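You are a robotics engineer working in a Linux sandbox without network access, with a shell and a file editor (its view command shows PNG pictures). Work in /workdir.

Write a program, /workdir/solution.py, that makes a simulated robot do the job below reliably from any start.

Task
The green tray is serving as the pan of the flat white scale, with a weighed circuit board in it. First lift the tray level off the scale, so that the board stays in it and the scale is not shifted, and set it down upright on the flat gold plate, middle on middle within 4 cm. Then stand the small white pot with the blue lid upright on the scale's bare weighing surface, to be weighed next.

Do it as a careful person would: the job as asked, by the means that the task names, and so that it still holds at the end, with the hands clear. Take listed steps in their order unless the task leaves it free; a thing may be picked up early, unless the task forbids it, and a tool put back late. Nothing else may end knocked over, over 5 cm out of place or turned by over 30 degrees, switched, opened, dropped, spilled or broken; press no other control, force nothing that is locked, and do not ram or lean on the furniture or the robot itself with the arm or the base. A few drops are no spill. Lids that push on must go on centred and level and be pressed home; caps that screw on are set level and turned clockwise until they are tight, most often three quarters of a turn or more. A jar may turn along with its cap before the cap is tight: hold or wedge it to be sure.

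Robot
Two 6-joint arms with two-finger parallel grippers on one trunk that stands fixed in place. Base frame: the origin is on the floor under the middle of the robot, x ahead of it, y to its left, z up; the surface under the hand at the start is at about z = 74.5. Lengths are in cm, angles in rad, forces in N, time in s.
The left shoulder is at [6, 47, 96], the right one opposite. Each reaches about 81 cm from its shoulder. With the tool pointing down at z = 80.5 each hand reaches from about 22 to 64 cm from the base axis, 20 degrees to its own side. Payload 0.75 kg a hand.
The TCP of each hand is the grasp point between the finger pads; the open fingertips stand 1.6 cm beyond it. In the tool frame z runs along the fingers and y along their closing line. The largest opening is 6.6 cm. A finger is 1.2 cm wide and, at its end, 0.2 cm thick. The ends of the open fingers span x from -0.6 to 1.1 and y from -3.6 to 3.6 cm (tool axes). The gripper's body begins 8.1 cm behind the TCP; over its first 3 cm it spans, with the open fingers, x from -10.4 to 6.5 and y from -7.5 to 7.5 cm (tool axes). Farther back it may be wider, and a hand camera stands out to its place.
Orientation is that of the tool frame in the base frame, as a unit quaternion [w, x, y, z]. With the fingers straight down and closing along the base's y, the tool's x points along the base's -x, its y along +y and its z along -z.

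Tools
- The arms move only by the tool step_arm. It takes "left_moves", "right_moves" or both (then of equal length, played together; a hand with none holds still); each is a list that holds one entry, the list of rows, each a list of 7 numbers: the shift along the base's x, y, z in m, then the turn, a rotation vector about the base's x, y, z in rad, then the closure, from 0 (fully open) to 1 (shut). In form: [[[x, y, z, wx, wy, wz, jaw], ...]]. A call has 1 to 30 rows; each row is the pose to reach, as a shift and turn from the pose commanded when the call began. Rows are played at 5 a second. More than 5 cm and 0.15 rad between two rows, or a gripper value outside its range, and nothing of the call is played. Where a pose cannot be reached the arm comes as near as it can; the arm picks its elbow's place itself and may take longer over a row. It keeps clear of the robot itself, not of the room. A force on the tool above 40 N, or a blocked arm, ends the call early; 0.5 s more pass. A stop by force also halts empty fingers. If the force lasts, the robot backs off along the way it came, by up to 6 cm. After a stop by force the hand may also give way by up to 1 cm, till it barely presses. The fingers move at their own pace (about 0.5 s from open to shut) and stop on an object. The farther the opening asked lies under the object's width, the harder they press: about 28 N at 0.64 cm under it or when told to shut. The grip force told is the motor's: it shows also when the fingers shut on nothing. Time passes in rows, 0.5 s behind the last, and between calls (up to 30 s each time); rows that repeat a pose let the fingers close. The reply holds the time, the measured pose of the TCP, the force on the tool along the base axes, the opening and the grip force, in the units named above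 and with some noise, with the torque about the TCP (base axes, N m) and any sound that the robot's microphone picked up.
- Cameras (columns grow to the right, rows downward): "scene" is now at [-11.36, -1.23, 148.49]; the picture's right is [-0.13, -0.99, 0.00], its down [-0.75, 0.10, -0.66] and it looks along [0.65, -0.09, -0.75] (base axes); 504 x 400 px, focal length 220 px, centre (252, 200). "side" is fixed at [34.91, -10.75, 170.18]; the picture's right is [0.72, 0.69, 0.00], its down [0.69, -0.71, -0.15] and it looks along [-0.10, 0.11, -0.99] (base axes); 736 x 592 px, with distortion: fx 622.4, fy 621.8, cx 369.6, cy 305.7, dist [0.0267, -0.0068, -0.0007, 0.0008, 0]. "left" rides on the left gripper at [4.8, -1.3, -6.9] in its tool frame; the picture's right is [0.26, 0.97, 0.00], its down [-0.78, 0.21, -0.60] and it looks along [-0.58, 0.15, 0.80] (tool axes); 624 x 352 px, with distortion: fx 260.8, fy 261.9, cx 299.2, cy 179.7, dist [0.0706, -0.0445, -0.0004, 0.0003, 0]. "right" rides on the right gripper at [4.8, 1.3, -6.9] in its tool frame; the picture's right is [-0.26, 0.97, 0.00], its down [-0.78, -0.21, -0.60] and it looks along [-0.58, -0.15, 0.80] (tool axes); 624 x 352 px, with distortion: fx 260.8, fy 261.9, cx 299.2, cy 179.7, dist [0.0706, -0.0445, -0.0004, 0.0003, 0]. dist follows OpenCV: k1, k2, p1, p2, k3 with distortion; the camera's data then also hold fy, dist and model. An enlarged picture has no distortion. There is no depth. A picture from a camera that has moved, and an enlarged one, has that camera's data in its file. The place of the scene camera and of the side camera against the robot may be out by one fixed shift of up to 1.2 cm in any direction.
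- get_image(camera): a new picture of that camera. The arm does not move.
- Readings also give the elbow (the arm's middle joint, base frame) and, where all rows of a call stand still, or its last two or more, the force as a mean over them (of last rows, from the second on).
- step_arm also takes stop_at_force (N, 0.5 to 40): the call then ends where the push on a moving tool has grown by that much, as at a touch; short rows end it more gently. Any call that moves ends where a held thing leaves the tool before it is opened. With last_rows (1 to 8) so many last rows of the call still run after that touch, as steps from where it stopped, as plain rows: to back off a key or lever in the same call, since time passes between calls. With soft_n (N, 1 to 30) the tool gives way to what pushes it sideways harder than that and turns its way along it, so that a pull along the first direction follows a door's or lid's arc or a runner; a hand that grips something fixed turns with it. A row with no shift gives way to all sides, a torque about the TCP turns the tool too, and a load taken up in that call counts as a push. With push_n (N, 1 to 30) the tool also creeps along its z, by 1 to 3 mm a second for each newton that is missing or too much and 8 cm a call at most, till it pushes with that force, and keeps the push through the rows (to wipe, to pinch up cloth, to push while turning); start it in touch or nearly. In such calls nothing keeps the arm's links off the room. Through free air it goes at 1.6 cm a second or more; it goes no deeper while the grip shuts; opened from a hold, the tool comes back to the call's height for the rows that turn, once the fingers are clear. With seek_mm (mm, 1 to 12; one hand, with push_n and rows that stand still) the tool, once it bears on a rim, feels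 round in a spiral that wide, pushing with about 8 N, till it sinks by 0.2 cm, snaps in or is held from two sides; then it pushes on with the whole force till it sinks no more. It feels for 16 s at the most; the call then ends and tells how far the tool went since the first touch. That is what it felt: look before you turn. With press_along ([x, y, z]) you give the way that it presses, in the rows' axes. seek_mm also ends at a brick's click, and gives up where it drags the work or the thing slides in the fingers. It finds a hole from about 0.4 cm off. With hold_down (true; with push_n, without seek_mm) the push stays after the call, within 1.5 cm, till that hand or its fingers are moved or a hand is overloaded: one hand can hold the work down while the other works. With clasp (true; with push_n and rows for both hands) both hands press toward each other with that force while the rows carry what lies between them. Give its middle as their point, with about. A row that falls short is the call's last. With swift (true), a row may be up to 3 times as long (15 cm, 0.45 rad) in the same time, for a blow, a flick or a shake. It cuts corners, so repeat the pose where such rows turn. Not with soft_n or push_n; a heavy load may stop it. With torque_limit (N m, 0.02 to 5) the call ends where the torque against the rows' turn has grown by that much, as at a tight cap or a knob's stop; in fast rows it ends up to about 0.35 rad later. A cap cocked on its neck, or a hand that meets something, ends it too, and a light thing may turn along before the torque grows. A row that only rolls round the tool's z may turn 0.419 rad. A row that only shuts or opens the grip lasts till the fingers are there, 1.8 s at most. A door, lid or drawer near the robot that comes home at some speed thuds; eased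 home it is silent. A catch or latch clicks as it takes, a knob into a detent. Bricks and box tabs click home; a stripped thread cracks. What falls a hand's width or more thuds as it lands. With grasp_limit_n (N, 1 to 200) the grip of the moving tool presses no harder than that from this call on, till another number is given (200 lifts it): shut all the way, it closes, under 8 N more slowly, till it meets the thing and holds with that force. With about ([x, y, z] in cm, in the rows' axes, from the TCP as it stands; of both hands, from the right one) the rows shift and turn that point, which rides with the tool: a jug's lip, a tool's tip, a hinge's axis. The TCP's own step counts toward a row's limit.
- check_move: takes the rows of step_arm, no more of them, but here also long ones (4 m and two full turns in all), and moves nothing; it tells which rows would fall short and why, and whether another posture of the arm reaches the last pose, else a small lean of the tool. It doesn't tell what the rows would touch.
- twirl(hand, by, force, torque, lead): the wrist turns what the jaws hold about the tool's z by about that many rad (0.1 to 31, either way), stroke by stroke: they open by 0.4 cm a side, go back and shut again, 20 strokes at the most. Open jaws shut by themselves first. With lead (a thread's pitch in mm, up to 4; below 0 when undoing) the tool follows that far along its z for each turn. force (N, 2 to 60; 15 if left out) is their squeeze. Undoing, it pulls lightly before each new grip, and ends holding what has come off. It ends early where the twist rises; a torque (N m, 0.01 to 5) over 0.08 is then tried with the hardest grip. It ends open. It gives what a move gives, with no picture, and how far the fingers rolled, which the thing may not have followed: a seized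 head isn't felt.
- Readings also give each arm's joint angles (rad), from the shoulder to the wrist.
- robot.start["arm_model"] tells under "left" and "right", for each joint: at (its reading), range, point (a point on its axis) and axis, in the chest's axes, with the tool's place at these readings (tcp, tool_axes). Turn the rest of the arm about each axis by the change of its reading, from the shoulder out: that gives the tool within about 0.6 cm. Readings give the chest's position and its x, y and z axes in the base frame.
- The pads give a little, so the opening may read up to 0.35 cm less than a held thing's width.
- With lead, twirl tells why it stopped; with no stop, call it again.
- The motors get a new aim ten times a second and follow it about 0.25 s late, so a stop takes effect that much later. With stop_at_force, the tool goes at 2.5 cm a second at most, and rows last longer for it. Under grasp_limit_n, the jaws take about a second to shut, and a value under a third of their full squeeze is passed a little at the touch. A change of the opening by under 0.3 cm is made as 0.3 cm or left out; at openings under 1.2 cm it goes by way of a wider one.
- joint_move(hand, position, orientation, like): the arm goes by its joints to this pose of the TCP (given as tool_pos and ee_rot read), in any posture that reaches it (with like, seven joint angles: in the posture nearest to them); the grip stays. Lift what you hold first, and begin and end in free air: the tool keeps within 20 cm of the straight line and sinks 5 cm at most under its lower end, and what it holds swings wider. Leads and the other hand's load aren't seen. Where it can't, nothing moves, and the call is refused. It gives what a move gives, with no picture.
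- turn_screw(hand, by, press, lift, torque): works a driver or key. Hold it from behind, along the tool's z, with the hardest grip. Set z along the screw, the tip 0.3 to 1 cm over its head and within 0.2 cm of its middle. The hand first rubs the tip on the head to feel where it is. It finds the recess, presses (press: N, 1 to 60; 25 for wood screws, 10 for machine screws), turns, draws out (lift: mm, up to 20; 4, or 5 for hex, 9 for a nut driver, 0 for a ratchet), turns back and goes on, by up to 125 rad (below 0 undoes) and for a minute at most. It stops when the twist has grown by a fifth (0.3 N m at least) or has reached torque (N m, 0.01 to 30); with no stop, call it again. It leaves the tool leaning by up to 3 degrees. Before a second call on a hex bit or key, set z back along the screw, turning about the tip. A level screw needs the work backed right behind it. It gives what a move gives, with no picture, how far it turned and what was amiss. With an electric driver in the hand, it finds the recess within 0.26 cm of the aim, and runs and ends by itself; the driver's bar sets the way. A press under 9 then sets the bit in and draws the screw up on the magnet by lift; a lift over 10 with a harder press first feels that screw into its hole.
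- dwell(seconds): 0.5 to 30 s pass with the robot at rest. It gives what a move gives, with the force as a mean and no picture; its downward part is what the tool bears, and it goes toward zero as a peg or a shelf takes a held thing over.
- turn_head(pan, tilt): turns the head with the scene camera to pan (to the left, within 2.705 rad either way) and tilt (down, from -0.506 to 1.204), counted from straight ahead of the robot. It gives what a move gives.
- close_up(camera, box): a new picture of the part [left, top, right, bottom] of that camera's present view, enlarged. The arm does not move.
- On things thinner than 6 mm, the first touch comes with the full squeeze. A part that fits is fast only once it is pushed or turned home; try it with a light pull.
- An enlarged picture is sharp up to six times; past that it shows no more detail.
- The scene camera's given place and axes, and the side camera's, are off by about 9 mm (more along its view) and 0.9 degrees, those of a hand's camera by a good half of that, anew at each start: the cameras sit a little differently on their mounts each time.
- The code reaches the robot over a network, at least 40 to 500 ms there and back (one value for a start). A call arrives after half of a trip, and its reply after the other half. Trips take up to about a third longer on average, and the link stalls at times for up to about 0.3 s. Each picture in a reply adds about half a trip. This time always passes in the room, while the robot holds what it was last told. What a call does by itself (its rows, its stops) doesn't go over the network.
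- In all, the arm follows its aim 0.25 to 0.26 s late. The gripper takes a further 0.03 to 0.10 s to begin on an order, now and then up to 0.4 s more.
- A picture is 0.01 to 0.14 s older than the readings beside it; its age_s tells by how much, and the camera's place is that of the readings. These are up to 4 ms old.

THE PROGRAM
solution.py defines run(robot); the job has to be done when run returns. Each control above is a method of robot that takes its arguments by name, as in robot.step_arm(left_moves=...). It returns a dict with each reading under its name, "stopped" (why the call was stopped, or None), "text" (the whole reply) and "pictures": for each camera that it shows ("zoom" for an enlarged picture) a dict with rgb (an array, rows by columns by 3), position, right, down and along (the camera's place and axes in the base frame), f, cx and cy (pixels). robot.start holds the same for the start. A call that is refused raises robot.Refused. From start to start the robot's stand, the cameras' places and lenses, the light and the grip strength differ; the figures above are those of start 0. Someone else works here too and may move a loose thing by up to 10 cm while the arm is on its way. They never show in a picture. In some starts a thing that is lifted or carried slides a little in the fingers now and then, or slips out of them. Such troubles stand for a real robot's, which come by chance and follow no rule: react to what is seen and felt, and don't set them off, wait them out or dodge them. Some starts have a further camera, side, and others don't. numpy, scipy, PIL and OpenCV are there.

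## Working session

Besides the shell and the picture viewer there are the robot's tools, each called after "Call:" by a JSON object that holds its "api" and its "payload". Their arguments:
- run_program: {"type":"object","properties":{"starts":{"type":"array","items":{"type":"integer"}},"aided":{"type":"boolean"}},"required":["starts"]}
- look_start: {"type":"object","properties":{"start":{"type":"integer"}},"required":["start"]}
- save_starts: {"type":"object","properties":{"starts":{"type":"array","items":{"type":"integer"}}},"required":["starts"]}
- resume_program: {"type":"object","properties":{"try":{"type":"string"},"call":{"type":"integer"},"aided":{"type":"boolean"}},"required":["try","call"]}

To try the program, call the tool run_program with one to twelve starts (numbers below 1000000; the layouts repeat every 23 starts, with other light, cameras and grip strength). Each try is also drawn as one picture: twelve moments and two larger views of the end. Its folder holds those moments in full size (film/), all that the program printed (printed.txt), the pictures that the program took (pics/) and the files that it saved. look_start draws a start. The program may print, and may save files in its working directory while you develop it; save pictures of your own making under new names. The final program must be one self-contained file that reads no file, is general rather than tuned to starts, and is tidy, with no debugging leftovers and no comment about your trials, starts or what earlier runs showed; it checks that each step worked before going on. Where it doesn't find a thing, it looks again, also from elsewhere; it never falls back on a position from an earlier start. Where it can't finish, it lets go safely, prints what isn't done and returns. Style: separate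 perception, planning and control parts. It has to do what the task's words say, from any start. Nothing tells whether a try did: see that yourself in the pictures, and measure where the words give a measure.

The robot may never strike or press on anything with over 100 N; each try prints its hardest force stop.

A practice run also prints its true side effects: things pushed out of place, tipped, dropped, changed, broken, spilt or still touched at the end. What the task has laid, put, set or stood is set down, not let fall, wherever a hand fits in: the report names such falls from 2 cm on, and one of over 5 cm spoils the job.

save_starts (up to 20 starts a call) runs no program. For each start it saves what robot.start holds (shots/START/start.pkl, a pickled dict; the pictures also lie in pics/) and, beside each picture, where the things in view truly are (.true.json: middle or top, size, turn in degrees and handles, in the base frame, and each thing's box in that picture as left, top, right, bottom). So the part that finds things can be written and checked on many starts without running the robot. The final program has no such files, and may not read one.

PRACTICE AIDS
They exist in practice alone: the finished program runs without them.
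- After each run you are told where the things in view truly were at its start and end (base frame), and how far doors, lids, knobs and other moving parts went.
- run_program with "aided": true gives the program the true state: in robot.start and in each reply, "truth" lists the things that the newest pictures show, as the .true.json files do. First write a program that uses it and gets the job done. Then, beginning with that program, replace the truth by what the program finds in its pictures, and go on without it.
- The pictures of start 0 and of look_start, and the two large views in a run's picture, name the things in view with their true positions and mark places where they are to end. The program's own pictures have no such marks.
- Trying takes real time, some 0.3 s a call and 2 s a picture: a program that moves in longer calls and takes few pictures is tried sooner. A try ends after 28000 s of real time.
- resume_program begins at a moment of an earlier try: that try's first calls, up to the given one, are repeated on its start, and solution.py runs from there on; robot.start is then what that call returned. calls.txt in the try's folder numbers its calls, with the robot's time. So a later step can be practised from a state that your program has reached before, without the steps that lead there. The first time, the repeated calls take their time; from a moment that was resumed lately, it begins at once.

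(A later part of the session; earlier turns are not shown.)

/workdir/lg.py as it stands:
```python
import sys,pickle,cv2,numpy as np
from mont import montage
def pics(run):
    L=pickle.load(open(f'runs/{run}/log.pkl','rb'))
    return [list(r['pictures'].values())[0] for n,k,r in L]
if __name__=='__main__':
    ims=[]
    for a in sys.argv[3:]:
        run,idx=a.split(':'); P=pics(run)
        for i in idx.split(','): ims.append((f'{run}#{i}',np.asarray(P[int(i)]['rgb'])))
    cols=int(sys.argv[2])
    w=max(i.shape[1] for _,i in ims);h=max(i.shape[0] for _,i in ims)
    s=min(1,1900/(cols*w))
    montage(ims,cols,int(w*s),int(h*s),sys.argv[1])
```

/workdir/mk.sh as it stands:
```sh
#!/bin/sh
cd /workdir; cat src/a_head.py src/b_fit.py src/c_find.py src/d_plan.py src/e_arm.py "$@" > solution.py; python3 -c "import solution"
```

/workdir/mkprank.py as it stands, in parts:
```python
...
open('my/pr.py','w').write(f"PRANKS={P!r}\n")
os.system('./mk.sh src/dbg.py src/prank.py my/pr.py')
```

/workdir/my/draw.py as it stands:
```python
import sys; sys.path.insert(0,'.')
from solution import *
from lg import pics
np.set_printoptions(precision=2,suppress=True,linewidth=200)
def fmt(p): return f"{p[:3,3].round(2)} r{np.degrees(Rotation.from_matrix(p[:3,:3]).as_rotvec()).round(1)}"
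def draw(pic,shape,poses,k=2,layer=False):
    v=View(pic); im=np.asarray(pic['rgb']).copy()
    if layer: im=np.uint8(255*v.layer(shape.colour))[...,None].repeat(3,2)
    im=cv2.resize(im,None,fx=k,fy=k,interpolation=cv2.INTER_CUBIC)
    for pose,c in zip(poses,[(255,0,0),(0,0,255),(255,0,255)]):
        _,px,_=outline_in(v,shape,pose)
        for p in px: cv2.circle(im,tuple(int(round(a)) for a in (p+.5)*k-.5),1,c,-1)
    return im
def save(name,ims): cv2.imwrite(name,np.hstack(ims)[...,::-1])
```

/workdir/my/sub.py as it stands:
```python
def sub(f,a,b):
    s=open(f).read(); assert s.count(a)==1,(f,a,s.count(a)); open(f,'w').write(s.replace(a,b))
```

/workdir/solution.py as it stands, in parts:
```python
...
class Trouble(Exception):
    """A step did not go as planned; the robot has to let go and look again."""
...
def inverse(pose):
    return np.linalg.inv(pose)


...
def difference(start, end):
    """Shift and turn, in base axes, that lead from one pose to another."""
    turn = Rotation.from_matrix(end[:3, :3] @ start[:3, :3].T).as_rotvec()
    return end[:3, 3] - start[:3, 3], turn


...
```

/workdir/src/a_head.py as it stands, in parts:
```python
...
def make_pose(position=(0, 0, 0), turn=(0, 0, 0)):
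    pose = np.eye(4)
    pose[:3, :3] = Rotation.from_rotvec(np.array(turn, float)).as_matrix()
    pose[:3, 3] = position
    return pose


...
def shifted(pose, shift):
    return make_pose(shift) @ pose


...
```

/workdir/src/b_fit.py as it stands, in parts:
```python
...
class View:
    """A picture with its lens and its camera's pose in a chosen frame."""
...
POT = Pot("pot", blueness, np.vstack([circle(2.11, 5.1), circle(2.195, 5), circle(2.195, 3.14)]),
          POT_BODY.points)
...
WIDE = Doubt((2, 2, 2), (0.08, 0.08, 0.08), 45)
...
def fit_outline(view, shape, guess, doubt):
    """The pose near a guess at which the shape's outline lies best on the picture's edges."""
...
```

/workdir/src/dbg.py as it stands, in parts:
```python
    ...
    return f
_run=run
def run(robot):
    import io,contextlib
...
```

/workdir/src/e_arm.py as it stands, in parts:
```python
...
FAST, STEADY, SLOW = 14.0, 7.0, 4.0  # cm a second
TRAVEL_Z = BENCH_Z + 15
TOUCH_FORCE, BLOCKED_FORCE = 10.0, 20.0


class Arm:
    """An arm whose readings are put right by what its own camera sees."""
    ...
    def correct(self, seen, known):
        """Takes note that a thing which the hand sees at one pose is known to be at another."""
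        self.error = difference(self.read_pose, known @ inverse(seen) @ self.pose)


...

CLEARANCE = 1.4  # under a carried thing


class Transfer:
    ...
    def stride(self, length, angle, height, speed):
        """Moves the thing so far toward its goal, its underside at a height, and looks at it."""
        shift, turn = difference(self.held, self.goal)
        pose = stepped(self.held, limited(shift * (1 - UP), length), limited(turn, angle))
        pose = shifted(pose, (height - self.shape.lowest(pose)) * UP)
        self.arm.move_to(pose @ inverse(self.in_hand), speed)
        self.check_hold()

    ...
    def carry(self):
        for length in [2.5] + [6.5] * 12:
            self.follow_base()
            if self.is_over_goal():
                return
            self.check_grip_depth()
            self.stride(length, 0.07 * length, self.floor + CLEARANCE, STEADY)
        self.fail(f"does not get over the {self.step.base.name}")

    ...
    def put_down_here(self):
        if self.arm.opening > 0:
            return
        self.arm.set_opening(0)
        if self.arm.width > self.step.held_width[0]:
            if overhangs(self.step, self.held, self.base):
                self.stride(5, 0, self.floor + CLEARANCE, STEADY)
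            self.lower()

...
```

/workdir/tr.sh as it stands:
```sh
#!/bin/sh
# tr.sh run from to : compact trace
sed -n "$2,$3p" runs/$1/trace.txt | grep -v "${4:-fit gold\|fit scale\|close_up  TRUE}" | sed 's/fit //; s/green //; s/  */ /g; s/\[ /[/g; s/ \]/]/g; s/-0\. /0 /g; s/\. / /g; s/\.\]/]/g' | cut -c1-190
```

View /workdir/my/o1.png

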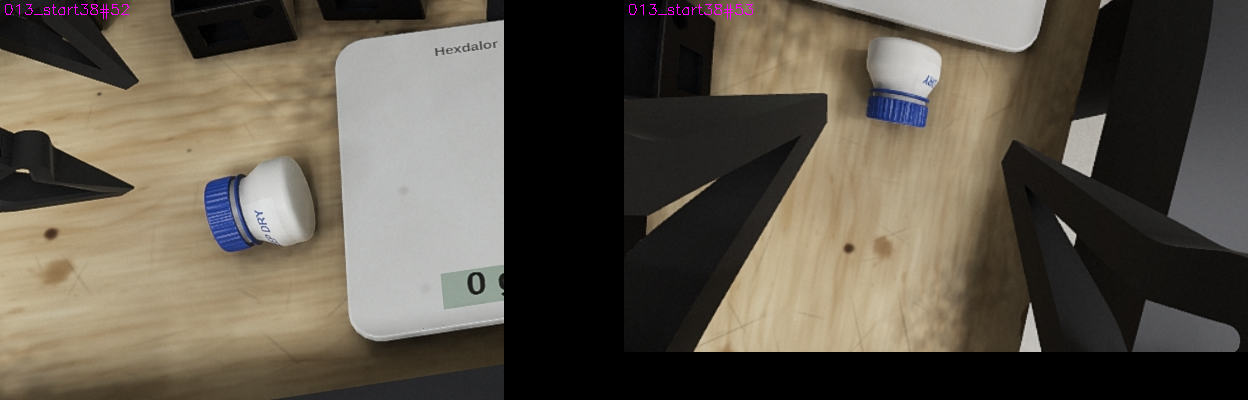

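```bash
cd /workdir && head -3 runs/012_start27/printed.txt; grep -n "fit pot hand" runs/012_start27/trace.txt | head -8; n=$(grep -n "fit pot hand" runs/012_start27/trace.txt | head -1 | cut -d: -f1); ./tr.sh 012_start27 $((n-5)) $((n+14)); python3 - <<'E'
import sys; sys.path.insert(0,'my')
from draw import *
P=pics('013_start38')
p=make_pose([35.26,11.88,72.46],np.radians([-78.8,74.8,66.7]))
g=make_pose([34.66,13.44,77.8],np.radians([-76.5,75.4,65.4]))
v=View(P[53])
for s in [np.zeros(3), *(3 * np.eye(3)), *(-3 * np.eye(3))]:
    f=fit_outline(v,POT,shifted(g,s),WIDE)
f=fit_outline(v,POT,g,WIDE)
im=draw(P[53],POT,[g,f.pose],k=4)[:700,700:1600]
im2=draw(P[53],POT,[g,f.pose],k=4,layer=True)[:700,700:1600]
save('my/o1.png',[im,im2])
E
```

```text
PRANK view [3]
Looking again: the green tray is not to be seen from the hand.
Looking again: the green tray is no longer where it was.
159:        fit pot hand #54 [36.99 28.16 74.35] r[ 0.6  0.  -5. ] s1.00 h0.00
172:        fit pot hand #59 [39.6 27.6 68.3] r[ 0.5 -2.6 -0.2] s1.00 h0.00
175:        fit pot hand #60 [35.16 27.81 74.76] r[ 2.3 -2.6 -2.3] s0.99 h0.00
185:        fit pot hand #65 [37.02 28.17 74.22] r[ 0.5  0.1 -6.8] s1.00 h0.00
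191:        fit pot hand #69 [35.81 28.09 75.01] r[ 2.1 -1.7  0. ] s0.91 h0.00
193:        fit pot hand #70 [36.14 28.4  75.07] r[ 7.8 -2.  -0.2] s0.88 h0.00
194:        fit pot hand #71 [36.18 28.29 75.08] r[ 6.7 -2.6 -5.9] s0.88 h0.00
197:        fit pot hand #72 [36.78 27.74 75.56] r[-0.1 -5.9  2.4] s0.87 h0.03
 tray zoom #51 [39.58 -11.71 73.84] r[1.3 -0.1 0.8] s0.77 h0.00
 tray zoom #51 [39.58 -11.68 73.88] r[1.8 -0.5 1] s0.79 h0.00
 tray zoom #51 [40.42 -11.87 70.36] r[-0.8 -4 91.1] s0.58 h0.00
 tray zoom #51 [40.23 -11.86 70.68] r[-0.2 -1.7 90.8] s0.49 h0.00
 pot hand #54 [36.99 28.16 74.35] r[0.6 0 -5] s1.00 h0.00
 pot zoom #55 [36.7 27.92 75.3] r[-0.6 0.9 -3.7] s0.92 h0.00
 pot zoom #55 [36.7 27.92 75.3] r[0.2 1.2 86.3] s0.92 h0.00
118.5 l by [2.5 -5.5 -10.3] [-3 0 -0] -> [32.48, 28.73, 97.03] [-0.6 2.7 -1.6] F[3 0 7] w6.6 g0.0 
 pot zoom #58 [36.75 27.96 75.3] r[0 0 -0.2] s0.96 h0.49
 pot hand #59 [39.6 27.6 68.3] r[0.5 -2.6 -0.2] s1.00 h0.00
121.7 l by [7 -0.7 -14.2] [0 1 0] -> [38.73, 28.23, 82.41] [0 4.6 -1.1] F[-13 6 3] w6.6 g0.1 
        fit pot hand #-1 [33.76 14.2  73.16] r[-79.4  74.8  67. ] s0.87 h0.00
        fit pot hand #-1 [36.53 15.16 78.06] r[-77.2  73.6  67.8] s0.29 h0.07
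        fit pot hand #-1 [33.75 14.22 73.18] r[-79.2  74.7  67.1] s0.87 h0.00
        fit pot hand #-1 [35.15 13.61 80.7 ] r[-79.   76.5  65.2] s0.25 h0.12
        fit pot hand #-1 [30.67 14.79 77.9 ] r[-77.3  75.1  66. ] s0.13 h0.00
        fit pot hand #-1 [34.52 12.69 77.32] r[-80.6  76.6  65.7] s0.31 h0.11
        fit pot hand #-1 [33.73 14.17 72.96] r[-79.1  74.6  67.2] s0.87 h0.00
        fit pot hand #-1 [33.76 14.2  73.16] r[-79.4  74.8  67. ] s0.87 h0.00
```

View /workdir/my/o1.png

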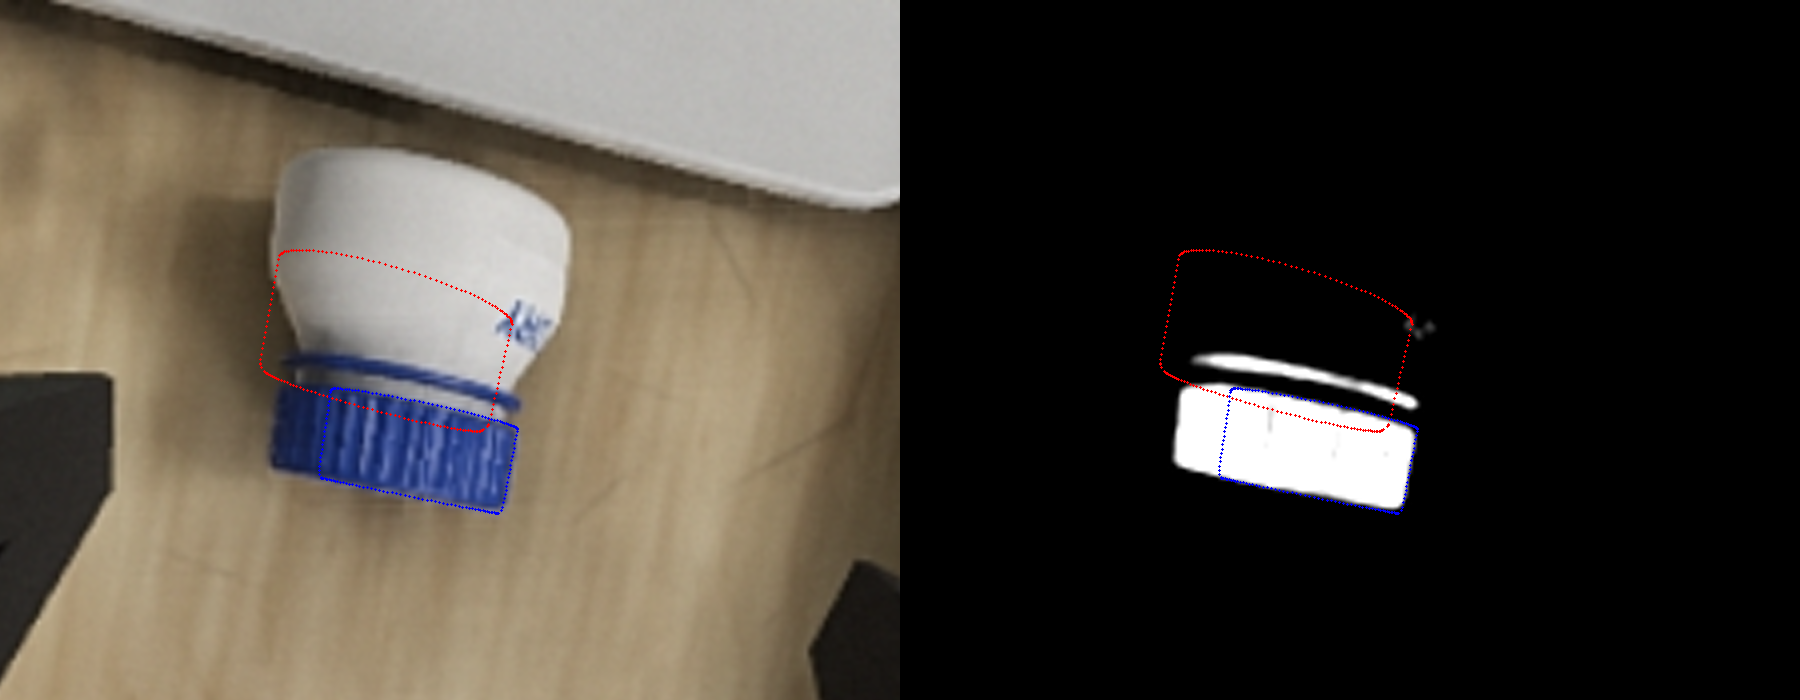

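```bash
cd /workdir && python3 - <<'E'
import sys; sys.path.insert(0,'my')
from sub import sub
sub('src/e_arm.py','''        self.error = difference(self.read_pose, known @ inverse(seen) @ self.pose)
''','''        shift, turn = difference(self.read_pose, known @ inverse(seen) @ self.pose)
        if abs(shift[2]) > MAX_HEIGHT_ERROR:
            raise Trouble("the cameras do not agree on how high the hand is")
        self.error = shift, turn
''')
sub('src/e_arm.py','''TOUCH_FORCE, BLOCKED_FORCE = 10.0, 20.0
''','''TOUCH_FORCE, BLOCKED_FORCE = 10.0, 20.0
MAX_HEIGHT_ERROR = 4.0  # that the joints and the cameras' mounts can have between them
''')
sub('src/dbg.py','''_run=run
''','''_co=Arm.correct
def _c2(s,a,b):
    _co(s,a,b); print('        error',s.side,s.error[0].round(2),np.degrees(s.error[1]).round(1))
Arm.correct=_c2
_run=run
''')
E
./mk.sh; awk 'length>100' solution.py; python3 -m pyflakes solution.py 2>&1 | head; grep -n "open(\|pickle\|import" solution.py; wc -l solution.py
```

```text
python3.13: No module named pyflakes
6:from contextlib import suppress
7:from dataclasses import dataclass, field
8:from itertools import product
9:from typing import Callable
11:import cv2
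12:import numpy as np
13:from scipy.ndimage import map_coordinates, uniform_filter1d
14:from scipy.spatial.transform import Rotation
981 solution.py
```

```bash
cd /workdir && python3 - <<'E'
import sys; sys.path.insert(0,'my')
from sub import sub
sub('src/e_arm.py','''        for length in [2.5] + [6.5] * 12:
''','''        for _ in range(18):
''')
sub('src/e_arm.py','''            self.stride(length, 0.07 * length, self.floor + CLEARANCE, STEADY)
''','''            self.stride(STRIDE, 0.35, self.floor + CLEARANCE, STEADY)
''')
sub('src/e_arm.py','''                self.stride(5, 0, self.floor + CLEARANCE, STEADY)
''','''                self.stride(STRIDE, 0, self.floor + CLEARANCE, STEADY)
''')
sub('src/e_arm.py','''CLEARANCE = 1.4  # under a carried thing
''','''CLEARANCE = 1.4  # under a carried thing
STRIDE = 5.0  # how far it is carried between two looks at it
''')
E
./mk.sh; tail -12 solution.py; md5sum solution.py
```

```text
                self.attempt(*work)
            except (Trouble, self.robot.Refused) as trouble:
                print(f"Looking again: {trouble}.")


def run(robot):
    job = Job(robot)
    job.run()
    for step in job.undone:
        print(f"Not done: {step}.")
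    if not job.undone:
        print("Done: the tray is on the gold plate and the pot stands on the scale.")
d92e37631d40119861c2753608442510  solution.py
```

Call:
{"api": "run_program", "payload": {"starts": [115,116,117,118,119,120,121,122,124,126,130,135]}}

```text
start 115: the program ran to its end; ended at 81 s after 104 calls; force stops 0; side effects: none; picture: runs/014_start115/film.png
truly, at the start (base frame, cm): green parts tray middle [42.0, 5.0, 78.8], turned -90.0 degrees; build plate middle [37.0, -16.0, 74.8], turned -90.0 degrees; parcel desiccant pot middle [37.0, 23.0, 76.9], turned -90.0 degrees; parts scale pan top [41.8, 5.0, 76.3], turned -90.0 degrees; parts scale middle [40.0, 5.0, 75.4], turned -90.0 degrees; desiccant pot lid middle [37.0, 23.0, 78.9], turned -90.0 degrees; parts scale tare button middle [31.4, -0.5, 76.4], slid to -0.0 (shut 0.0, open 0.2); circuit board middle [42.0, 5.0, 77.4], turned -90.0 degrees
truly, at the end (base frame, cm): green parts tray middle [39.1, -16.0, 77.2], turned -90.0 degrees; build plate middle [37.0, -16.0, 74.8], turned -90.0 degrees; parcel desiccant pot middle [42.5, 4.4, 78.7], turned -92.0 degrees; parts scale pan top [41.8, 5.0, 76.3], turned -90.0 degrees; parts scale middle [40.0, 5.0, 75.4], turned -90.0 degrees; circuit board middle [39.1, -16.0, 75.8], turned -90.0 degrees; desiccant pot lid middle [42.5, 4.4, 80.7], turned -92.0 degrees; prepared casing middle [59.0, 35.5, 76.8], turned 3.0 degrees; sanding block middle [57.0, -45.0, 76.0], turned -5.0 degrees; rough large casing middle [60.1, -27.1, 78.5], turned 93.0 degrees; small casing middle [59.0, 20.0, 76.8], turned -86.0 degrees; parts scale tare button middle [31.4, -0.5, 76.4], slid to -0.0 (shut 0.0, open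 0.2); prepared casing middle [58.5, 50.5, 76.8], turned -2.0 degrees; small casing middle [60.0, 10.0, 76.8], turned -99.0 degrees
truly, parts that move: parts scale tare button slides from 0 (shut) to 2 (open) mm: -0 at the start, -0 to -0 on the way, -0 at the end
Done: the tray is on the gold plate and the pot stands on the scale.

start 116: the program ran to its end; ended at 100 s after 101 calls; force stops 0; side effects: none; picture: runs/014_start116/film.png
truly, at the start (base frame, cm): green parts tray middle [42.0, 10.0, 78.8], turned -90.0 degrees; build plate middle [37.0, -11.0, 74.8], turned -90.0 degrees; parcel desiccant pot middle [37.0, 28.0, 76.9], turned -90.0 degrees; parts scale pan top [41.8, 10.0, 76.3], turned -90.0 degrees; parts scale middle [40.0, 10.0, 75.4], turned -90.0 degrees; parts scale tare button middle [31.4, 4.5, 76.4], slid to -0.0 (shut 0.0, open 0.2); desiccant pot lid middle [37.0, 28.0, 78.9], turned -90.0 degrees; circuit board middle [42.0, 10.0, 77.4], turned -90.0 degrees; vented lid middle [58.0, 4.5, 74.7], turned -97.0 degrees; vented lid middle [61.0, -4.5, 74.7], turned -101.0 degrees; rough large casing middle [60.2, -22.0, 78.5], turned 93.0 degrees; small casing middle [59.0, 25.0, 76.8], turned -86.0 degrees; small casing middle [60.0, 15.0, 76.8], turned -99.0 degrees; prepared casing middle [59.0, 40.5, 76.8], turned 3.0 degrees; rubber stamp middle [74.5, -7.5, 78.4], turned -90.0 degrees
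truly, at the end (base frame, cm): green parts tray middle [38.9, -11.3, 77.2], turned -91.0 degrees; build plate middle [37.0, -11.0, 74.8], turned -90.0 degrees; parcel desiccant pot middle [42.3, 9.4, 78.7], turned -92.0 degrees; parts scale pan top [41.8, 10.0, 76.3], turned -90.0 degrees; parts scale middle [40.0, 10.0, 75.4], turned -90.0 degrees; desiccant pot lid middle [42.3, 9.4, 80.7], turned -92.0 degrees; circuit board middle [38.9, -11.3, 75.8], turned -91.0 degrees; parts scale tare button middle [31.4, 4.5, 76.4], slid to -0.0 (shut 0.0, open 0.2); sanding block middle [57.0, -40.0, 76.0], turned -5.0 degrees; small casing middle [59.0, 25.0, 76.8], turned -86.0 degrees; prepared casing middle [59.0, 40.5, 76.8], turned 3.0 degrees; rough large casing middle [60.2, -22.0, 78.5], turned 93.0 degrees; small casing middle [60.0, 15.0, 76.8], turned -99.0 degrees; prepared casing middle [58.5, 55.5, 76.8], turned -2.0 degrees; wiping cloth middle [60.4, -55.4, 74.8], its own corners [[55.0, -50.5, 74.6], [54.8, -51.0, 74.8], [55.1, -51.1, 75.0], [55.3, -50.6, 75.2]], 27% lying open
truly, parts that move: parts scale tare button slides from 0 (shut) to 2 (open) mm: -0 at the start, -0 to -0 on the way, -0 at the end
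Done: the tray is on the gold plate and the pot stands on the scale.

start 117: the program ran to its end; ended at 84 s after 102 calls; force stops 0; side effects: none; picture: runs/014_start117/film.png
truly, at the start (base frame, cm): green parts tray middle [37.0, 5.0, 78.8], turned -90.0 degrees; build plate middle [32.0, -16.0, 74.8], turned -90.0 degrees; parcel desiccant pot middle [32.0, 23.0, 76.9], turned -90.0 degrees; parts scale pan top [36.8, 5.0, 76.3], turned -90.0 degrees; parts scale middle [35.0, 5.0, 75.4], turned -90.0 degrees; desiccant pot lid middle [32.0, 23.0, 78.9], turned -90.0 degrees; small casing middle [54.0, 20.0, 76.8], turned -86.0 degrees; prepared casing middle [54.0, 35.5, 76.8], turned 3.0 degrees; small casing middle [55.0, 10.0, 76.8], turned -99.0 degrees; parts scale tare button middle [26.4, -0.5, 76.4], slid to -0.0 (shut 0.0, open 0.2); circuit board middle [37.0, 5.0, 77.4], turned -90.0 degrees; vented lid middle [71.0, 21.0, 79.2], turned -2.0 degrees; press power switch middle [70.5, 33.7, 79.0], turned to -12.0 degrees (shut -12.0, open 12.0); prepared casing middle [53.5, 50.5, 76.8], turned -2.0 degrees; finished small casing middle [71.0, 21.0, 76.8], turned -2.0 degrees; vented lid middle [53.0, -0.5, 74.7], turned -97.0 degrees
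truly, at the end (base frame, cm): green parts tray middle [34.1, -16.1, 77.2], turned -90.0 degrees; build plate middle [32.0, -16.0, 74.8], turned -90.0 degrees; parcel desiccant pot middle [37.0, 4.6, 78.7], turned -87.0 degrees; parts scale pan top [36.8, 5.0, 76.3], turned -90.0 degrees; parts scale middle [35.0, 5.0, 75.4], turned -90.0 degrees; circuit board middle [34.1, -15.8, 75.8], turned -89.0 degrees; rough large casing middle [55.2, -27.0, 78.5], turned 93.0 degrees; sanding block middle [52.0, -45.0, 76.0], turned -5.0 degrees; prepared casing middle [54.0, 35.5, 76.8], turned 3.0 degrees; desiccant pot lid middle [37.0, 4.6, 80.7], turned -87.0 degrees; small casing middle [54.0, 20.0, 76.8], turned -86.0 degrees; prepared casing middle [53.5, 50.5, 76.8], turned -2.0 degrees; parts scale tare button middle [26.4, -0.5, 76.4], slid to -0.0 (shut 0.0, open 0.2); small casing middle [55.0, 10.0, 76.8], turned -99.0 degrees; vented lid middle [56.0, -9.5, 74.7], turned -101.0 degrees; wiping cloth middle [55.4, -60.4, 74.8], its own corners [[50.0, -55.5, 74.6], [49.8, -56.0, 74.8], [50.1, -56.1, 75.0], [50.3, -55.6, 75.2]], 27% lying open
truly, parts that move: parts scale tare button slides from 0 (shut) to 2 (open) mm: -0 at the start, -0 to -0 on the way, -0 at the end; press power switch turns from -12 (shut) to 12 (open) degrees: -12 at the start, -12 to -12 on the way, -12 at the end
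Done: the tray is on the gold plate and the pot stands on the scale.

start 118: the program ran to its end; ended at 109 s after 101 calls; force stops 0; side effects: none; picture: runs/014_start118/film.png
truly, at the start (base frame, cm): green parts tray middle [42.0, 5.0, 78.8], turned -90.0 degrees; build plate middle [37.0, -16.0, 74.8], turned -90.0 degrees; parcel desiccant pot middle [37.0, 23.0, 76.9], turned -90.0 degrees; parts scale pan top [41.8, 5.0, 76.3], turned -90.0 degrees; parts scale middle [40.0, 5.0, 75.4], turned -90.0 degrees; desiccant pot lid middle [37.0, 23.0, 78.9], turned -90.0 degrees; parts scale tare button middle [31.4, -0.5, 76.4], slid to -0.0 (shut 0.0, open 0.2); circuit board middle [42.0, 5.0, 77.4], turned -90.0 degrees; small casing middle [59.0, 20.0, 76.8], turned -86.0 degrees; prepared casing middle [59.0, 35.5, 76.8], turned 3.0 degrees; small casing middle [60.0, 10.0, 76.8], turned -99.0 degrees; vented lid middle [58.0, -0.5, 74.7], turned -97.0 degrees; rough large casing middle [60.2, -27.0, 78.5], turned 93.0 degrees; vented lid middle [61.0, -9.5, 74.7], turned -101.0 degrees; prepared casing middle [58.5, 50.5, 76.8], turned -2.0 degrees; vented lid middle [76.0, 21.0, 79.2], turned -2.0 degrees
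truly, at the end (base frame, cm): green parts tray middle [38.9, -16.0, 77.2], turned -90.0 degrees; build plate middle [37.0, -16.0, 74.8], turned -90.0 degrees; parcel desiccant pot middle [41.9, 4.5, 78.7], turned -90.0 degrees; parts scale pan top [41.8, 5.0, 76.3], turned -90.0 degrees; parts scale middle [40.0, 5.0, 75.4], turned -90.0 degrees; circuit board middle [38.9, -16.0, 75.8], turned -90.0 degrees; sanding block middle [57.0, -45.0, 76.0], turned -5.0 degrees; desiccant pot lid middle [41.9, 4.5, 80.7], turned -90.0 degrees; rough large casing middle [60.2, -27.0, 78.5], turned 93.0 degrees; prepared casing middle [59.0, 35.5, 76.8], turned 3.0 degrees; small casing middle [59.0, 20.0, 76.8], turned -86.0 degrees; parts scale tare button middle [31.4, -0.5, 76.4], slid to -0.0 (shut 0.0, open 0.2); prepared casing middle [58.5, 50.5, 76.8], turned -2.0 degrees; small casing middle [60.0, 10.0, 76.8], turned -99.0 degrees
truly, parts that move: parts scale tare button slides from 0 (shut) to 2 (open) mm: -0 at the start, -0 to -0 on the way, -0 at the end
Done: the tray is on the gold plate and the pot stands on the scale.

start 119: the program ran to its end; ended at 161 s after 151 calls; force stops 0; side effects: none; picture: runs/014_start119/film.png
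truly, at the start (base frame, cm): green parts tray middle [42.0, 10.0, 78.8], turned -90.0 degrees; build plate middle [37.0, -11.0, 74.8], turned -90.0 degrees; parcel desiccant pot middle [37.0, 28.0, 76.9], turned -90.0 degrees; parts scale pan top [41.8, 10.0, 76.3], turned -90.0 degrees; parts scale middle [40.0, 10.0, 75.4], turned -90.0 degrees; parts scale tare button middle [31.4, 4.5, 76.4], slid to -0.0 (shut 0.0, open 0.2); circuit board middle [42.0, 10.0, 77.4], turned -90.0 degrees; desiccant pot lid middle [37.0, 28.0, 78.9], turned -90.0 degrees; prepared casing middle [59.0, 40.5, 76.8], turned 3.0 degrees; vented lid middle [58.0, 4.5, 74.7], turned -97.0 degrees; vented lid middle [61.0, -4.5, 74.7], turned -101.0 degrees; small casing middle [59.0, 25.0, 76.8], turned -86.0 degrees; prepared casing middle [58.5, 55.5, 76.8], turned -2.0 degrees; rough large casing middle [60.2, -22.0, 78.5], turned 93.0 degrees; small casing middle [60.0, 15.0, 76.8], turned -99.0 degrees; press power switch middle [75.5, 38.7, 79.0], turned to -12.0 degrees (shut -12.0, open 12.0)
truly, at the end (base frame, cm): green parts tray middle [38.9, -11.0, 77.2], turned -90.0 degrees; build plate middle [37.0, -11.0, 74.8], turned -90.0 degrees; parcel desiccant pot middle [42.5, 10.5, 78.7], turned -89.0 degrees; parts scale pan top [41.7, 10.9, 76.3], turned -90.0 degrees; parts scale middle [39.9, 10.9, 75.4], turned -90.0 degrees; circuit board middle [39.0, -13.2, 75.8], turned -91.0 degrees; desiccant pot lid middle [42.5, 10.5, 80.7], turned -89.0 degrees; sanding block middle [57.0, -40.0, 76.0], turned -5.0 degrees; parts scale tare button middle [31.4, 5.3, 76.4], slid to -0.0 (shut 0.0, open 0.2); prepared casing middle [59.0, 40.5, 76.8], turned 3.0 degrees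; rough large casing middle [60.2, -22.0, 78.5], turned 93.0 degrees; small casing middle [59.0, 25.0, 76.8], turned -86.0 degrees; prepared casing middle [58.5, 55.5, 76.8], turned -2.0 degrees; small casing middle [60.0, 15.0, 76.8], turned -99.0 degrees
truly, parts that move: parts scale tare button slides from 0 (shut) to 2 (open) mm: -0 at the start, -0 to -0 on the way, -0 at the end; press power switch turns from -12 (shut) to 12 (open) degrees: -12 at the start, -12 to -12 on the way, -12 at the end
Looking again: the green tray has slid too far in the fingers.
Done: the tray is on the gold plate and the pot stands on the scale.

start 120: the program ran to its end; ended at 123 s after 124 calls; force stops 0; side effects: none; picture: runs/014_start120/film.png
truly, at the start (base frame, cm): green parts tray middle [37.0, 5.0, 78.8], turned -90.0 degrees; build plate middle [32.0, -16.0, 74.8], turned -90.0 degrees; parcel desiccant pot middle [32.0, 23.0, 76.9], turned -90.0 degrees; parts scale pan top [36.8, 5.0, 76.3], turned -90.0 degrees; parts scale middle [35.0, 5.0, 75.4], turned -90.0 degrees; desiccant pot lid middle [32.0, 23.0, 78.9], turned -90.0 degrees; rough large casing middle [55.1, -27.1, 78.5], turned 93.0 degrees; prepared casing middle [54.0, 35.5, 76.8], turned 3.0 degrees; parts scale tare button middle [26.4, -0.5, 76.4], slid to -0.0 (shut 0.0, open 0.2); vented lid middle [56.0, -9.5, 74.7], turned -101.0 degrees; circuit board middle [37.0, 5.0, 77.4], turned -90.0 degrees; small casing middle [54.0, 20.0, 76.8], turned -86.0 degrees; vented lid middle [53.0, -0.5, 74.7], turned -97.0 degrees; prepared casing middle [53.5, 50.5, 76.8], turned -2.0 degrees; small casing middle [55.0, 10.0, 76.8], turned -99.0 degrees; press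 power switch middle [70.5, 33.7, 79.0], turned to -12.0 degrees (shut -12.0, open 12.0)
truly, at the end (base frame, cm): green parts tray middle [33.9, -16.2, 77.2], turned -90.0 degrees; build plate middle [32.0, -16.0, 74.8], turned -90.0 degrees; parcel desiccant pot middle [37.1, 4.6, 78.7], turned -93.0 degrees; parts scale pan top [36.8, 5.0, 76.3], turned -90.0 degrees; parts scale middle [35.0, 5.0, 75.4], turned -90.0 degrees; circuit board middle [33.9, -16.4, 75.8], turned -90.0 degrees; rough large casing middle [55.1, -27.1, 78.5], turned 93.0 degrees; sanding block middle [52.0, -45.0, 76.0], turned -5.0 degrees; desiccant pot lid middle [37.1, 4.6, 80.7], turned -93.0 degrees; prepared casing middle [54.0, 35.5, 76.8], turned 3.0 degrees; small casing middle [54.0, 20.0, 76.8], turned -86.0 degrees; prepared casing middle [53.5, 50.5, 76.8], turned -2.0 degrees; parts scale tare button middle [26.4, -0.5, 76.4], slid to -0.0 (shut 0.0, open 0.2); small casing middle [55.0, 10.0, 76.8], turned -99.0 degrees; vented lid middle [56.0, -9.5, 74.7], turned -101.0 degrees; wiping cloth middle [55.4, -60.5, 74.8], its own corners [[50.0, -55.5, 74.6], [49.8, -56.0, 74.8], [50.0, -56.1, 75.0], [50.3, -55.7, 75.2]], 27% lying open
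truly, parts that move: parts scale tare button slides from 0 (shut) to 2 (open) mm: -0 at the start, -0 to -0 on the way, -0 at the end; press power switch turns from -12 (shut) to 12 (open) degrees: -12 at the start, -12 to -12 on the way, -12 at the end
Looking again: stopped in row 5 (right hand): the held thing left the tool.
Done: the tray is on the gold plate and the pot stands on the scale.

start 121: the program ran to its end; ended at 96 s after 106 calls; force stops 0; side effects: none; picture: runs/014_start121/film.png
truly, at the start (base frame, cm): green parts tray middle [42.0, 5.0, 78.8], turned -90.0 degrees; build plate middle [37.0, -16.0, 74.8], turned -90.0 degrees; parcel desiccant pot middle [37.0, 23.0, 76.9], turned -90.0 degrees; parts scale pan top [41.8, 5.0, 76.3], turned -90.0 degrees; parts scale middle [40.0, 5.0, 75.4], turned -90.0 degrees; desiccant pot lid middle [37.0, 23.0, 78.9], turned -90.0 degrees; parts scale tare button middle [31.4, -0.5, 76.4], slid to -0.0 (shut 0.0, open 0.2); circuit board middle [42.0, 5.0, 77.4], turned -90.0 degrees; vented lid middle [58.0, -0.5, 74.7], turned -97.0 degrees; small casing middle [59.0, 20.0, 76.8], turned -86.0 degrees; vented lid middle [61.0, -9.5, 74.7], turned -101.0 degrees; rough large casing middle [60.2, -27.0, 78.5], turned 93.0 degrees; prepared casing middle [59.0, 35.5, 76.8], turned 3.0 degrees; small casing middle [60.0, 10.0, 76.8], turned -99.0 degrees
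truly, at the end (base frame, cm): green parts tray middle [39.0, -16.0, 77.2], turned -90.0 degrees; build plate middle [37.0, -16.0, 74.8], turned -90.0 degrees; parcel desiccant pot middle [42.2, 4.5, 78.7], turned -94.0 degrees; parts scale pan top [41.8, 5.0, 76.3], turned -90.0 degrees; parts scale middle [40.0, 5.0, 75.4], turned -90.0 degrees; circuit board middle [39.0, -16.0, 75.8], turned -90.0 degrees; desiccant pot lid middle [42.2, 4.5, 80.7], turned -94.0 degrees; rough large casing middle [60.2, -27.0, 78.5], turned 93.0 degrees; sanding block middle [57.0, -45.0, 76.0], turned -5.0 degrees; prepared casing middle [59.0, 35.5, 76.8], turned 3.0 degrees; small casing middle [59.0, 20.0, 76.8], turned -86.0 degrees; parts scale tare button middle [31.4, -0.5, 76.4], slid to -0.0 (shut 0.0, open 0.2); prepared casing middle [58.5, 50.5, 76.8], turned -2.0 degrees; small casing middle [60.0, 10.0, 76.8], turned -99.0 degrees
truly, parts that move: parts scale tare button slides from 0 (shut) to 2 (open) mm: -0 at the start, -0 to -0 on the way, -0 at the end
Done: the tray is on the gold plate and the pot stands on the scale.

start 122: the program ran to its end; ended at 81 s after 99 calls; force stops 0; side effects: none; picture: runs/014_start122/film.png
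truly, at the start (base frame, cm): green parts tray middle [42.0, 10.0, 78.8], turned -90.0 degrees; build plate middle [37.0, -11.0, 74.8], turned -90.0 degrees; parcel desiccant pot middle [37.0, 28.0, 76.9], turned -90.0 degrees; parts scale pan top [41.8, 10.0, 76.3], turned -90.0 degrees; parts scale middle [40.0, 10.0, 75.4], turned -90.0 degrees; parts scale tare button middle [31.4, 4.5, 76.4], slid to -0.0 (shut 0.0, open 0.2); desiccant pot lid middle [37.0, 28.0, 78.9], turned -90.0 degrees; circuit board middle [42.0, 10.0, 77.4], turned -90.0 degrees; small casing middle [59.0, 25.0, 76.8], turned -86.0 degrees; vented lid middle [58.0, 4.5, 74.7], turned -97.0 degrees; vented lid middle [61.0, -4.5, 74.7], turned -101.0 degrees; small casing middle [60.0, 15.0, 76.8], turned -99.0 degrees; rough large casing middle [60.1, -22.1, 78.5], turned 93.0 degrees
truly, at the end (base frame, cm): green parts tray middle [38.8, -11.1, 77.2], turned -89.0 degrees; build plate middle [37.0, -11.0, 74.8], turned -90.0 degrees; parcel desiccant pot middle [41.3, 9.1, 78.7], turned -89.0 degrees; parts scale pan top [41.8, 10.0, 76.3], turned -90.0 degrees; parts scale middle [40.0, 10.0, 75.4], turned -90.0 degrees; circuit board middle [38.8, -11.0, 75.8], turned -89.0 degrees; desiccant pot lid middle [41.3, 9.1, 80.7], turned -89.0 degrees; sanding block middle [57.0, -40.0, 76.0], turned -5.0 degrees; rough large casing middle [60.1, -22.1, 78.5], turned 93.0 degrees; parts scale tare button middle [31.4, 4.5, 76.4], slid to -0.0 (shut 0.0, open 0.2); prepared casing middle [59.0, 40.5, 76.8], turned 3.0 degrees; small casing middle [59.0, 25.0, 76.8], turned -86.0 degrees; prepared casing middle [58.5, 55.5, 76.8], turned -2.0 degrees; small casing middle [60.0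, 15.0, 76.8], turned -99.0 degrees; wiping cloth middle [60.4, -55.5, 74.8], its own corners [[55.0, -50.5, 74.6], [54.8, -51.0, 74.8], [55.0, -51.1, 75.0], [55.3, -50.7, 75.2]], 27% lying open
truly, parts that move: parts scale tare button slides from 0 (shut) to 2 (open) mm: -0 at the start, -0 to -0 on the way, -0 at the end
Done: the tray is on the gold plate and the pot stands on the scale.

start 124: the program ran to its end; ended at 105 s after 105 calls; force stops 0; side effects: none; picture: runs/014_start124/film.png
truly, at the start (base frame, cm): green parts tray middle [42.0, 10.0, 78.8], turned -90.0 degrees; build plate middle [37.0, -11.0, 74.8], turned -90.0 degrees; parcel desiccant pot middle [37.0, 28.0, 76.9], turned -90.0 degrees; parts scale pan top [41.8, 10.0, 76.3], turned -90.0 degrees; parts scale middle [40.0, 10.0, 75.4], turned -90.0 degrees; parts scale tare button middle [31.4, 4.5, 76.4], slid to -0.0 (shut 0.0, open 0.2); circuit board middle [42.0, 10.0, 77.4], turned -90.0 degrees; desiccant pot lid middle [37.0, 28.0, 78.9], turned -90.0 degrees; rough large casing middle [60.1, -22.1, 78.5], turned 93.0 degrees; vented lid middle [61.0, -4.5, 74.7], turned -101.0 degrees; vented lid middle [58.0, 4.5, 74.7], turned -97.0 degrees; small casing middle [60.0, 15.0, 76.8], turned -99.0 degrees; small casing middle [59.0, 25.0, 76.8], turned -86.0 degrees
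truly, at the end (base frame, cm): green parts tray middle [38.9, -11.4, 77.2], turned -91.0 degrees; build plate middle [37.0, -11.0, 74.8], turned -90.0 degrees; parcel desiccant pot middle [41.9, 9.3, 78.7], turned -89.0 degrees; parts scale pan top [41.8, 10.0, 76.3], turned -90.0 degrees; parts scale middle [40.0, 10.0, 75.4], turned -90.0 degrees; desiccant pot lid middle [41.9, 9.3, 80.7], turned -89.0 degrees; circuit board middle [38.9, -11.5, 75.8], turned -91.0 degrees; parts scale tare button middle [31.4, 4.5, 76.4], slid to -0.0 (shut 0.0, open 0.2); sanding block middle [57.0, -40.0, 76.0], turned -5.0 degrees; small casing middle [59.0, 25.0, 76.8], turned -86.0 degrees; prepared casing middle [59.0, 40.5, 76.8], turned 3.0 degrees; rough large casing middle [60.1, -22.1, 78.5], turned 93.0 degrees; small casing middle [60.0, 15.0, 76.8], turned -99.0 degrees; prepared casing middle [58.5, 55.5, 76.8], turned -2.0 degrees; wiping cloth middle [60.4, -55.5, 74.8], its own corners [[55.0, -50.5, 74.6], [54.8, -51.0, 74.8], [55.0, -51.1, 75.0], [55.3, -50.7, 75.2]], 27% lying open
truly, parts that move: parts scale tare button slides from 0 (shut) to 2 (open) mm: -0 at the start, -0 to -0 on the way, -0 at the end
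Done: the tray is on the gold plate and the pot stands on the scale.

start 126: the program ran to its end; ended at 103 s after 106 calls; force stops 0; side effects: none; picture: runs/014_start126/film.png
truly, at the start (base frame, cm): green parts tray middle [37.0, 5.0, 78.8], turned -90.0 degrees; build plate middle [32.0, -16.0, 74.8], turned -90.0 degrees; parcel desiccant pot middle [32.0, 23.0, 76.9], turned -90.0 degrees; parts scale pan top [36.8, 5.0, 76.3], turned -90.0 degrees; parts scale middle [35.0, 5.0, 75.4], turned -90.0 degrees; desiccant pot lid middle [32.0, 23.0, 78.9], turned -90.0 degrees; parts scale tare button middle [26.4, -0.5, 76.4], slid to -0.0 (shut 0.0, open 0.2); small casing middle [54.0, 20.0, 76.8], turned -86.0 degrees; circuit board middle [37.0, 5.0, 77.4], turned -90.0 degrees; prepared casing middle [54.0, 35.5, 76.8], turned 3.0 degrees; small casing middle [55.0, 10.0, 76.8], turned -99.0 degrees; vented lid middle [53.0, -0.5, 74.7], turned -97.0 degrees; vented lid middle [56.0, -9.5, 74.7], turned -101.0 degrees; vented lid middle [71.0, 21.0, 79.2], turned -2.0 degrees; press power switch middle [70.5, 33.7, 79.0], turned to -12.0 degrees (shut -12.0, open 12.0); rough large casing middle [55.1, -27.1, 78.5], turned 93.0 degrees
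truly, at the end (base frame, cm): green parts tray middle [33.9, -15.8, 77.2], turned -90.0 degrees; build plate middle [32.0, -16.0, 74.8], turned -90.0 degrees; parcel desiccant pot middle [36.9, 4.3, 78.7], turned -88.0 degrees; parts scale pan top [36.8, 5.0, 76.3], turned -90.0 degrees; parts scale middle [35.0, 5.0, 75.4], turned -90.0 degrees; circuit board middle [33.8, -15.8, 75.8], turned -90.0 degrees; sanding block middle [52.0, -45.0, 76.0], turned -5.0 degrees; rough large casing middle [55.1, -27.1, 78.5], turned 93.0 degrees; prepared casing middle [54.0, 35.5, 76.8], turned 3.0 degrees; desiccant pot lid middle [36.9, 4.3, 80.7], turned -88.0 degrees; small casing middle [54.0, 20.0, 76.8], turned -86.0 degrees; prepared casing middle [53.5, 50.5, 76.8], turned -2.0 degrees; parts scale tare button middle [26.4, -0.5, 76.4], slid to -0.0 (shut 0.0, open 0.2); small casing middle [55.0, 10.0, 76.8], turned -99.0 degrees; wiping cloth middle [55.4, -60.5, 74.8], its own corners [[50.0, -55.5, 74.6], [49.8, -56.0, 74.8], [50.0, -56.1, 75.0], [50.3, -55.7, 75.2]], 27% lying open; vented lid middle [56.0, -9.5, 74.7], turned -101.0 degrees
truly, parts that move: parts scale tare button slides from 0 (shut) to 2 (open) mm: -0 at the start, -0 to -0 on the way, -0 at the end; press power switch turns from -12 (shut) to 12 (open) degrees: -12 at the start, -12 to -12 on the way, -12 at the end
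Done: the tray is on the gold plate and the pot stands on the scale.

start 130: the program ran to its end; ended at 150 s after 134 calls; force stops 0; side effects: none; picture: runs/014_start130/film.png
truly, at the start (base frame, cm): green parts tray middle [37.0, 5.0, 78.8], turned -90.0 degrees; build plate middle [32.0, -16.0, 74.8], turned -90.0 degrees; parcel desiccant pot middle [32.0, 23.0, 76.9], turned -90.0 degrees; parts scale pan top [36.8, 5.0, 76.3], turned -90.0 degrees; parts scale middle [35.0, 5.0, 75.4], turned -90.0 degrees; parts scale tare button middle [26.4, -0.5, 76.4], slid to -0.0 (shut 0.0, open 0.2); circuit board middle [37.0, 5.0, 77.4], turned -90.0 degrees; desiccant pot lid middle [32.0, 23.0, 78.9], turned -90.0 degrees; vented lid middle [53.0, -0.5, 74.7], turned -97.0 degrees; vented lid middle [56.0, -9.5, 74.7], turned -101.0 degrees; rough large casing middle [55.1, -27.1, 78.5], turned 93.0 degrees; small casing middle [55.0, 10.0, 76.8], turned -99.0 degrees; small casing middle [54.0, 20.0, 76.8], turned -86.0 degrees; prepared casing middle [54.0, 35.5, 76.8], turned 3.0 degrees; rubber stamp middle [69.5, -12.5, 78.4], turned -90.0 degrees
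truly, at the end (base frame, cm): green parts tray middle [33.9, -16.0, 77.2], turned -90.0 degrees; build plate middle [32.0, -16.0, 74.8], turned -90.0 degrees; parcel desiccant pot middle [36.8, 4.4, 78.7], turned -86.0 degrees; parts scale pan top [36.8, 5.0, 76.3], turned -90.0 degrees; parts scale middle [35.0, 5.0, 75.4], turned -90.0 degrees; circuit board middle [33.9, -16.2, 75.8], turned -90.0 degrees; sanding block middle [52.0, -45.0, 76.0], turned -5.0 degrees; rough large casing middle [55.1, -27.1, 78.5], turned 93.0 degrees; desiccant pot lid middle [36.8, 4.4, 80.7], turned -86.0 degrees; prepared casing middle [54.0, 35.5, 76.8], turned 3.0 degrees; small casing middle [54.0, 20.0, 76.8], turned -86.0 degrees; prepared casing middle [53.5, 50.5, 76.8], turned -2.0 degrees; parts scale tare button middle [26.4, -0.5, 76.4], slid to -0.0 (shut 0.0, open 0.2); small casing middle [55.0, 10.0, 76.8], turned -99.0 degrees; wiping cloth middle [55.4, -60.5, 74.8], its own corners [[50.0, -55.5, 74.6], [49.8, -56.0, 74.8], [50.0, -56.1, 75.0], [50.3, -55.7, 75.2]], 27% lying open; vented lid middle [56.0, -9.5, 74.7], turned -101.0 degrees
truly, parts that move: parts scale tare button slides from 0 (shut) to 2 (open) mm: -0 at the start, -0 to -0 on the way, -0 at the end
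Looking again: the green tray has slid too far in the fingers.
Done: the tray is on the gold plate and the pot stands on the scale.

start 135: the program ran to its end; ended at 114 s after 101 calls; force stops 0; side effects: none; picture: runs/014_start135/film.png
truly, at the start (base frame, cm): green parts tray middle [37.0, 5.0, 78.8], turned -90.0 degrees; build plate middle [32.0, -16.0, 74.8], turned -90.0 degrees; parcel desiccant pot middle [32.0, 23.0, 76.9], turned -90.0 degrees; parts scale pan top [36.8, 5.0, 76.3], turned -90.0 degrees; parts scale middle [35.0, 5.0, 75.4], turned -90.0 degrees; desiccant pot lid middle [32.0, 23.0, 78.9], turned -90.0 degrees; parts scale tare button middle [26.4, -0.5, 76.4], slid to -0.0 (shut 0.0, open 0.2); circuit board middle [37.0, 5.0, 77.4], turned -90.0 degrees; vented lid middle [53.0, -0.5, 74.7], turned -97.0 degrees; small casing middle [54.0, 20.0, 76.8], turned -86.0 degrees; vented lid middle [56.0, -9.5, 74.7], turned -101.0 degrees; rough large casing middle [55.2, -27.0, 78.5], turned 93.0 degrees; small casing middle [55.0, 10.0, 76.8], turned -99.0 degrees; prepared casing middle [54.0, 35.5, 76.8], turned 3.0 degrees; rubber stamp middle [69.5, -12.5, 78.4], turned -90.0 degrees; vented lid middle [71.0, 21.0, 79.2], turned -2.0 degrees
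truly, at the end (base frame, cm): green parts tray middle [33.8, -15.9, 77.2], turned -90.0 degrees; build plate middle [32.0, -16.0, 74.8], turned -90.0 degrees; parcel desiccant pot middle [36.5, 4.5, 78.7], turned -92.0 degrees; parts scale pan top [36.8, 5.0, 76.3], turned -90.0 degrees; parts scale middle [35.0, 5.0, 75.4], turned -90.0 degrees; circuit board middle [33.8, -15.8, 75.8], turned -90.0 degrees; rough large casing middle [55.2, -27.0, 78.5], turned 93.0 degrees; sanding block middle [52.0, -45.0, 76.0], turned -5.0 degrees; prepared casing middle [54.0, 35.5, 76.8], turned 3.0 degrees; desiccant pot lid middle [36.5, 4.5, 80.7], turned -92.0 degrees; small casing middle [54.0, 20.0, 76.8], turned -86.0 degrees; prepared casing middle [53.5, 50.5, 76.8], turned -2.0 degrees; parts scale tare button middle [26.4, -0.5, 76.4], slid to -0.0 (shut 0.0, open 0.2); small casing middle [55.0, 10.0, 76.8], turned -99.0 degrees; vented lid middle [56.0, -9.5, 74.7], turned -101.0 degrees; wiping cloth middle [55.4, -60.4, 74.8], its own corners [[50.0, -55.5, 74.6], [49.8, -56.0, 74.8], [50.1, -56.1, 75.0], [50.3, -55.6, 75.2]], 27% lying open
truly, parts that move: parts scale tare button slides from 0 (shut) to 2 (open) mm: -0 at the start, -0 to -0 on the way, -0 at the end
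Done: the tray is on the gold plate and the pot stands on the scale.
```

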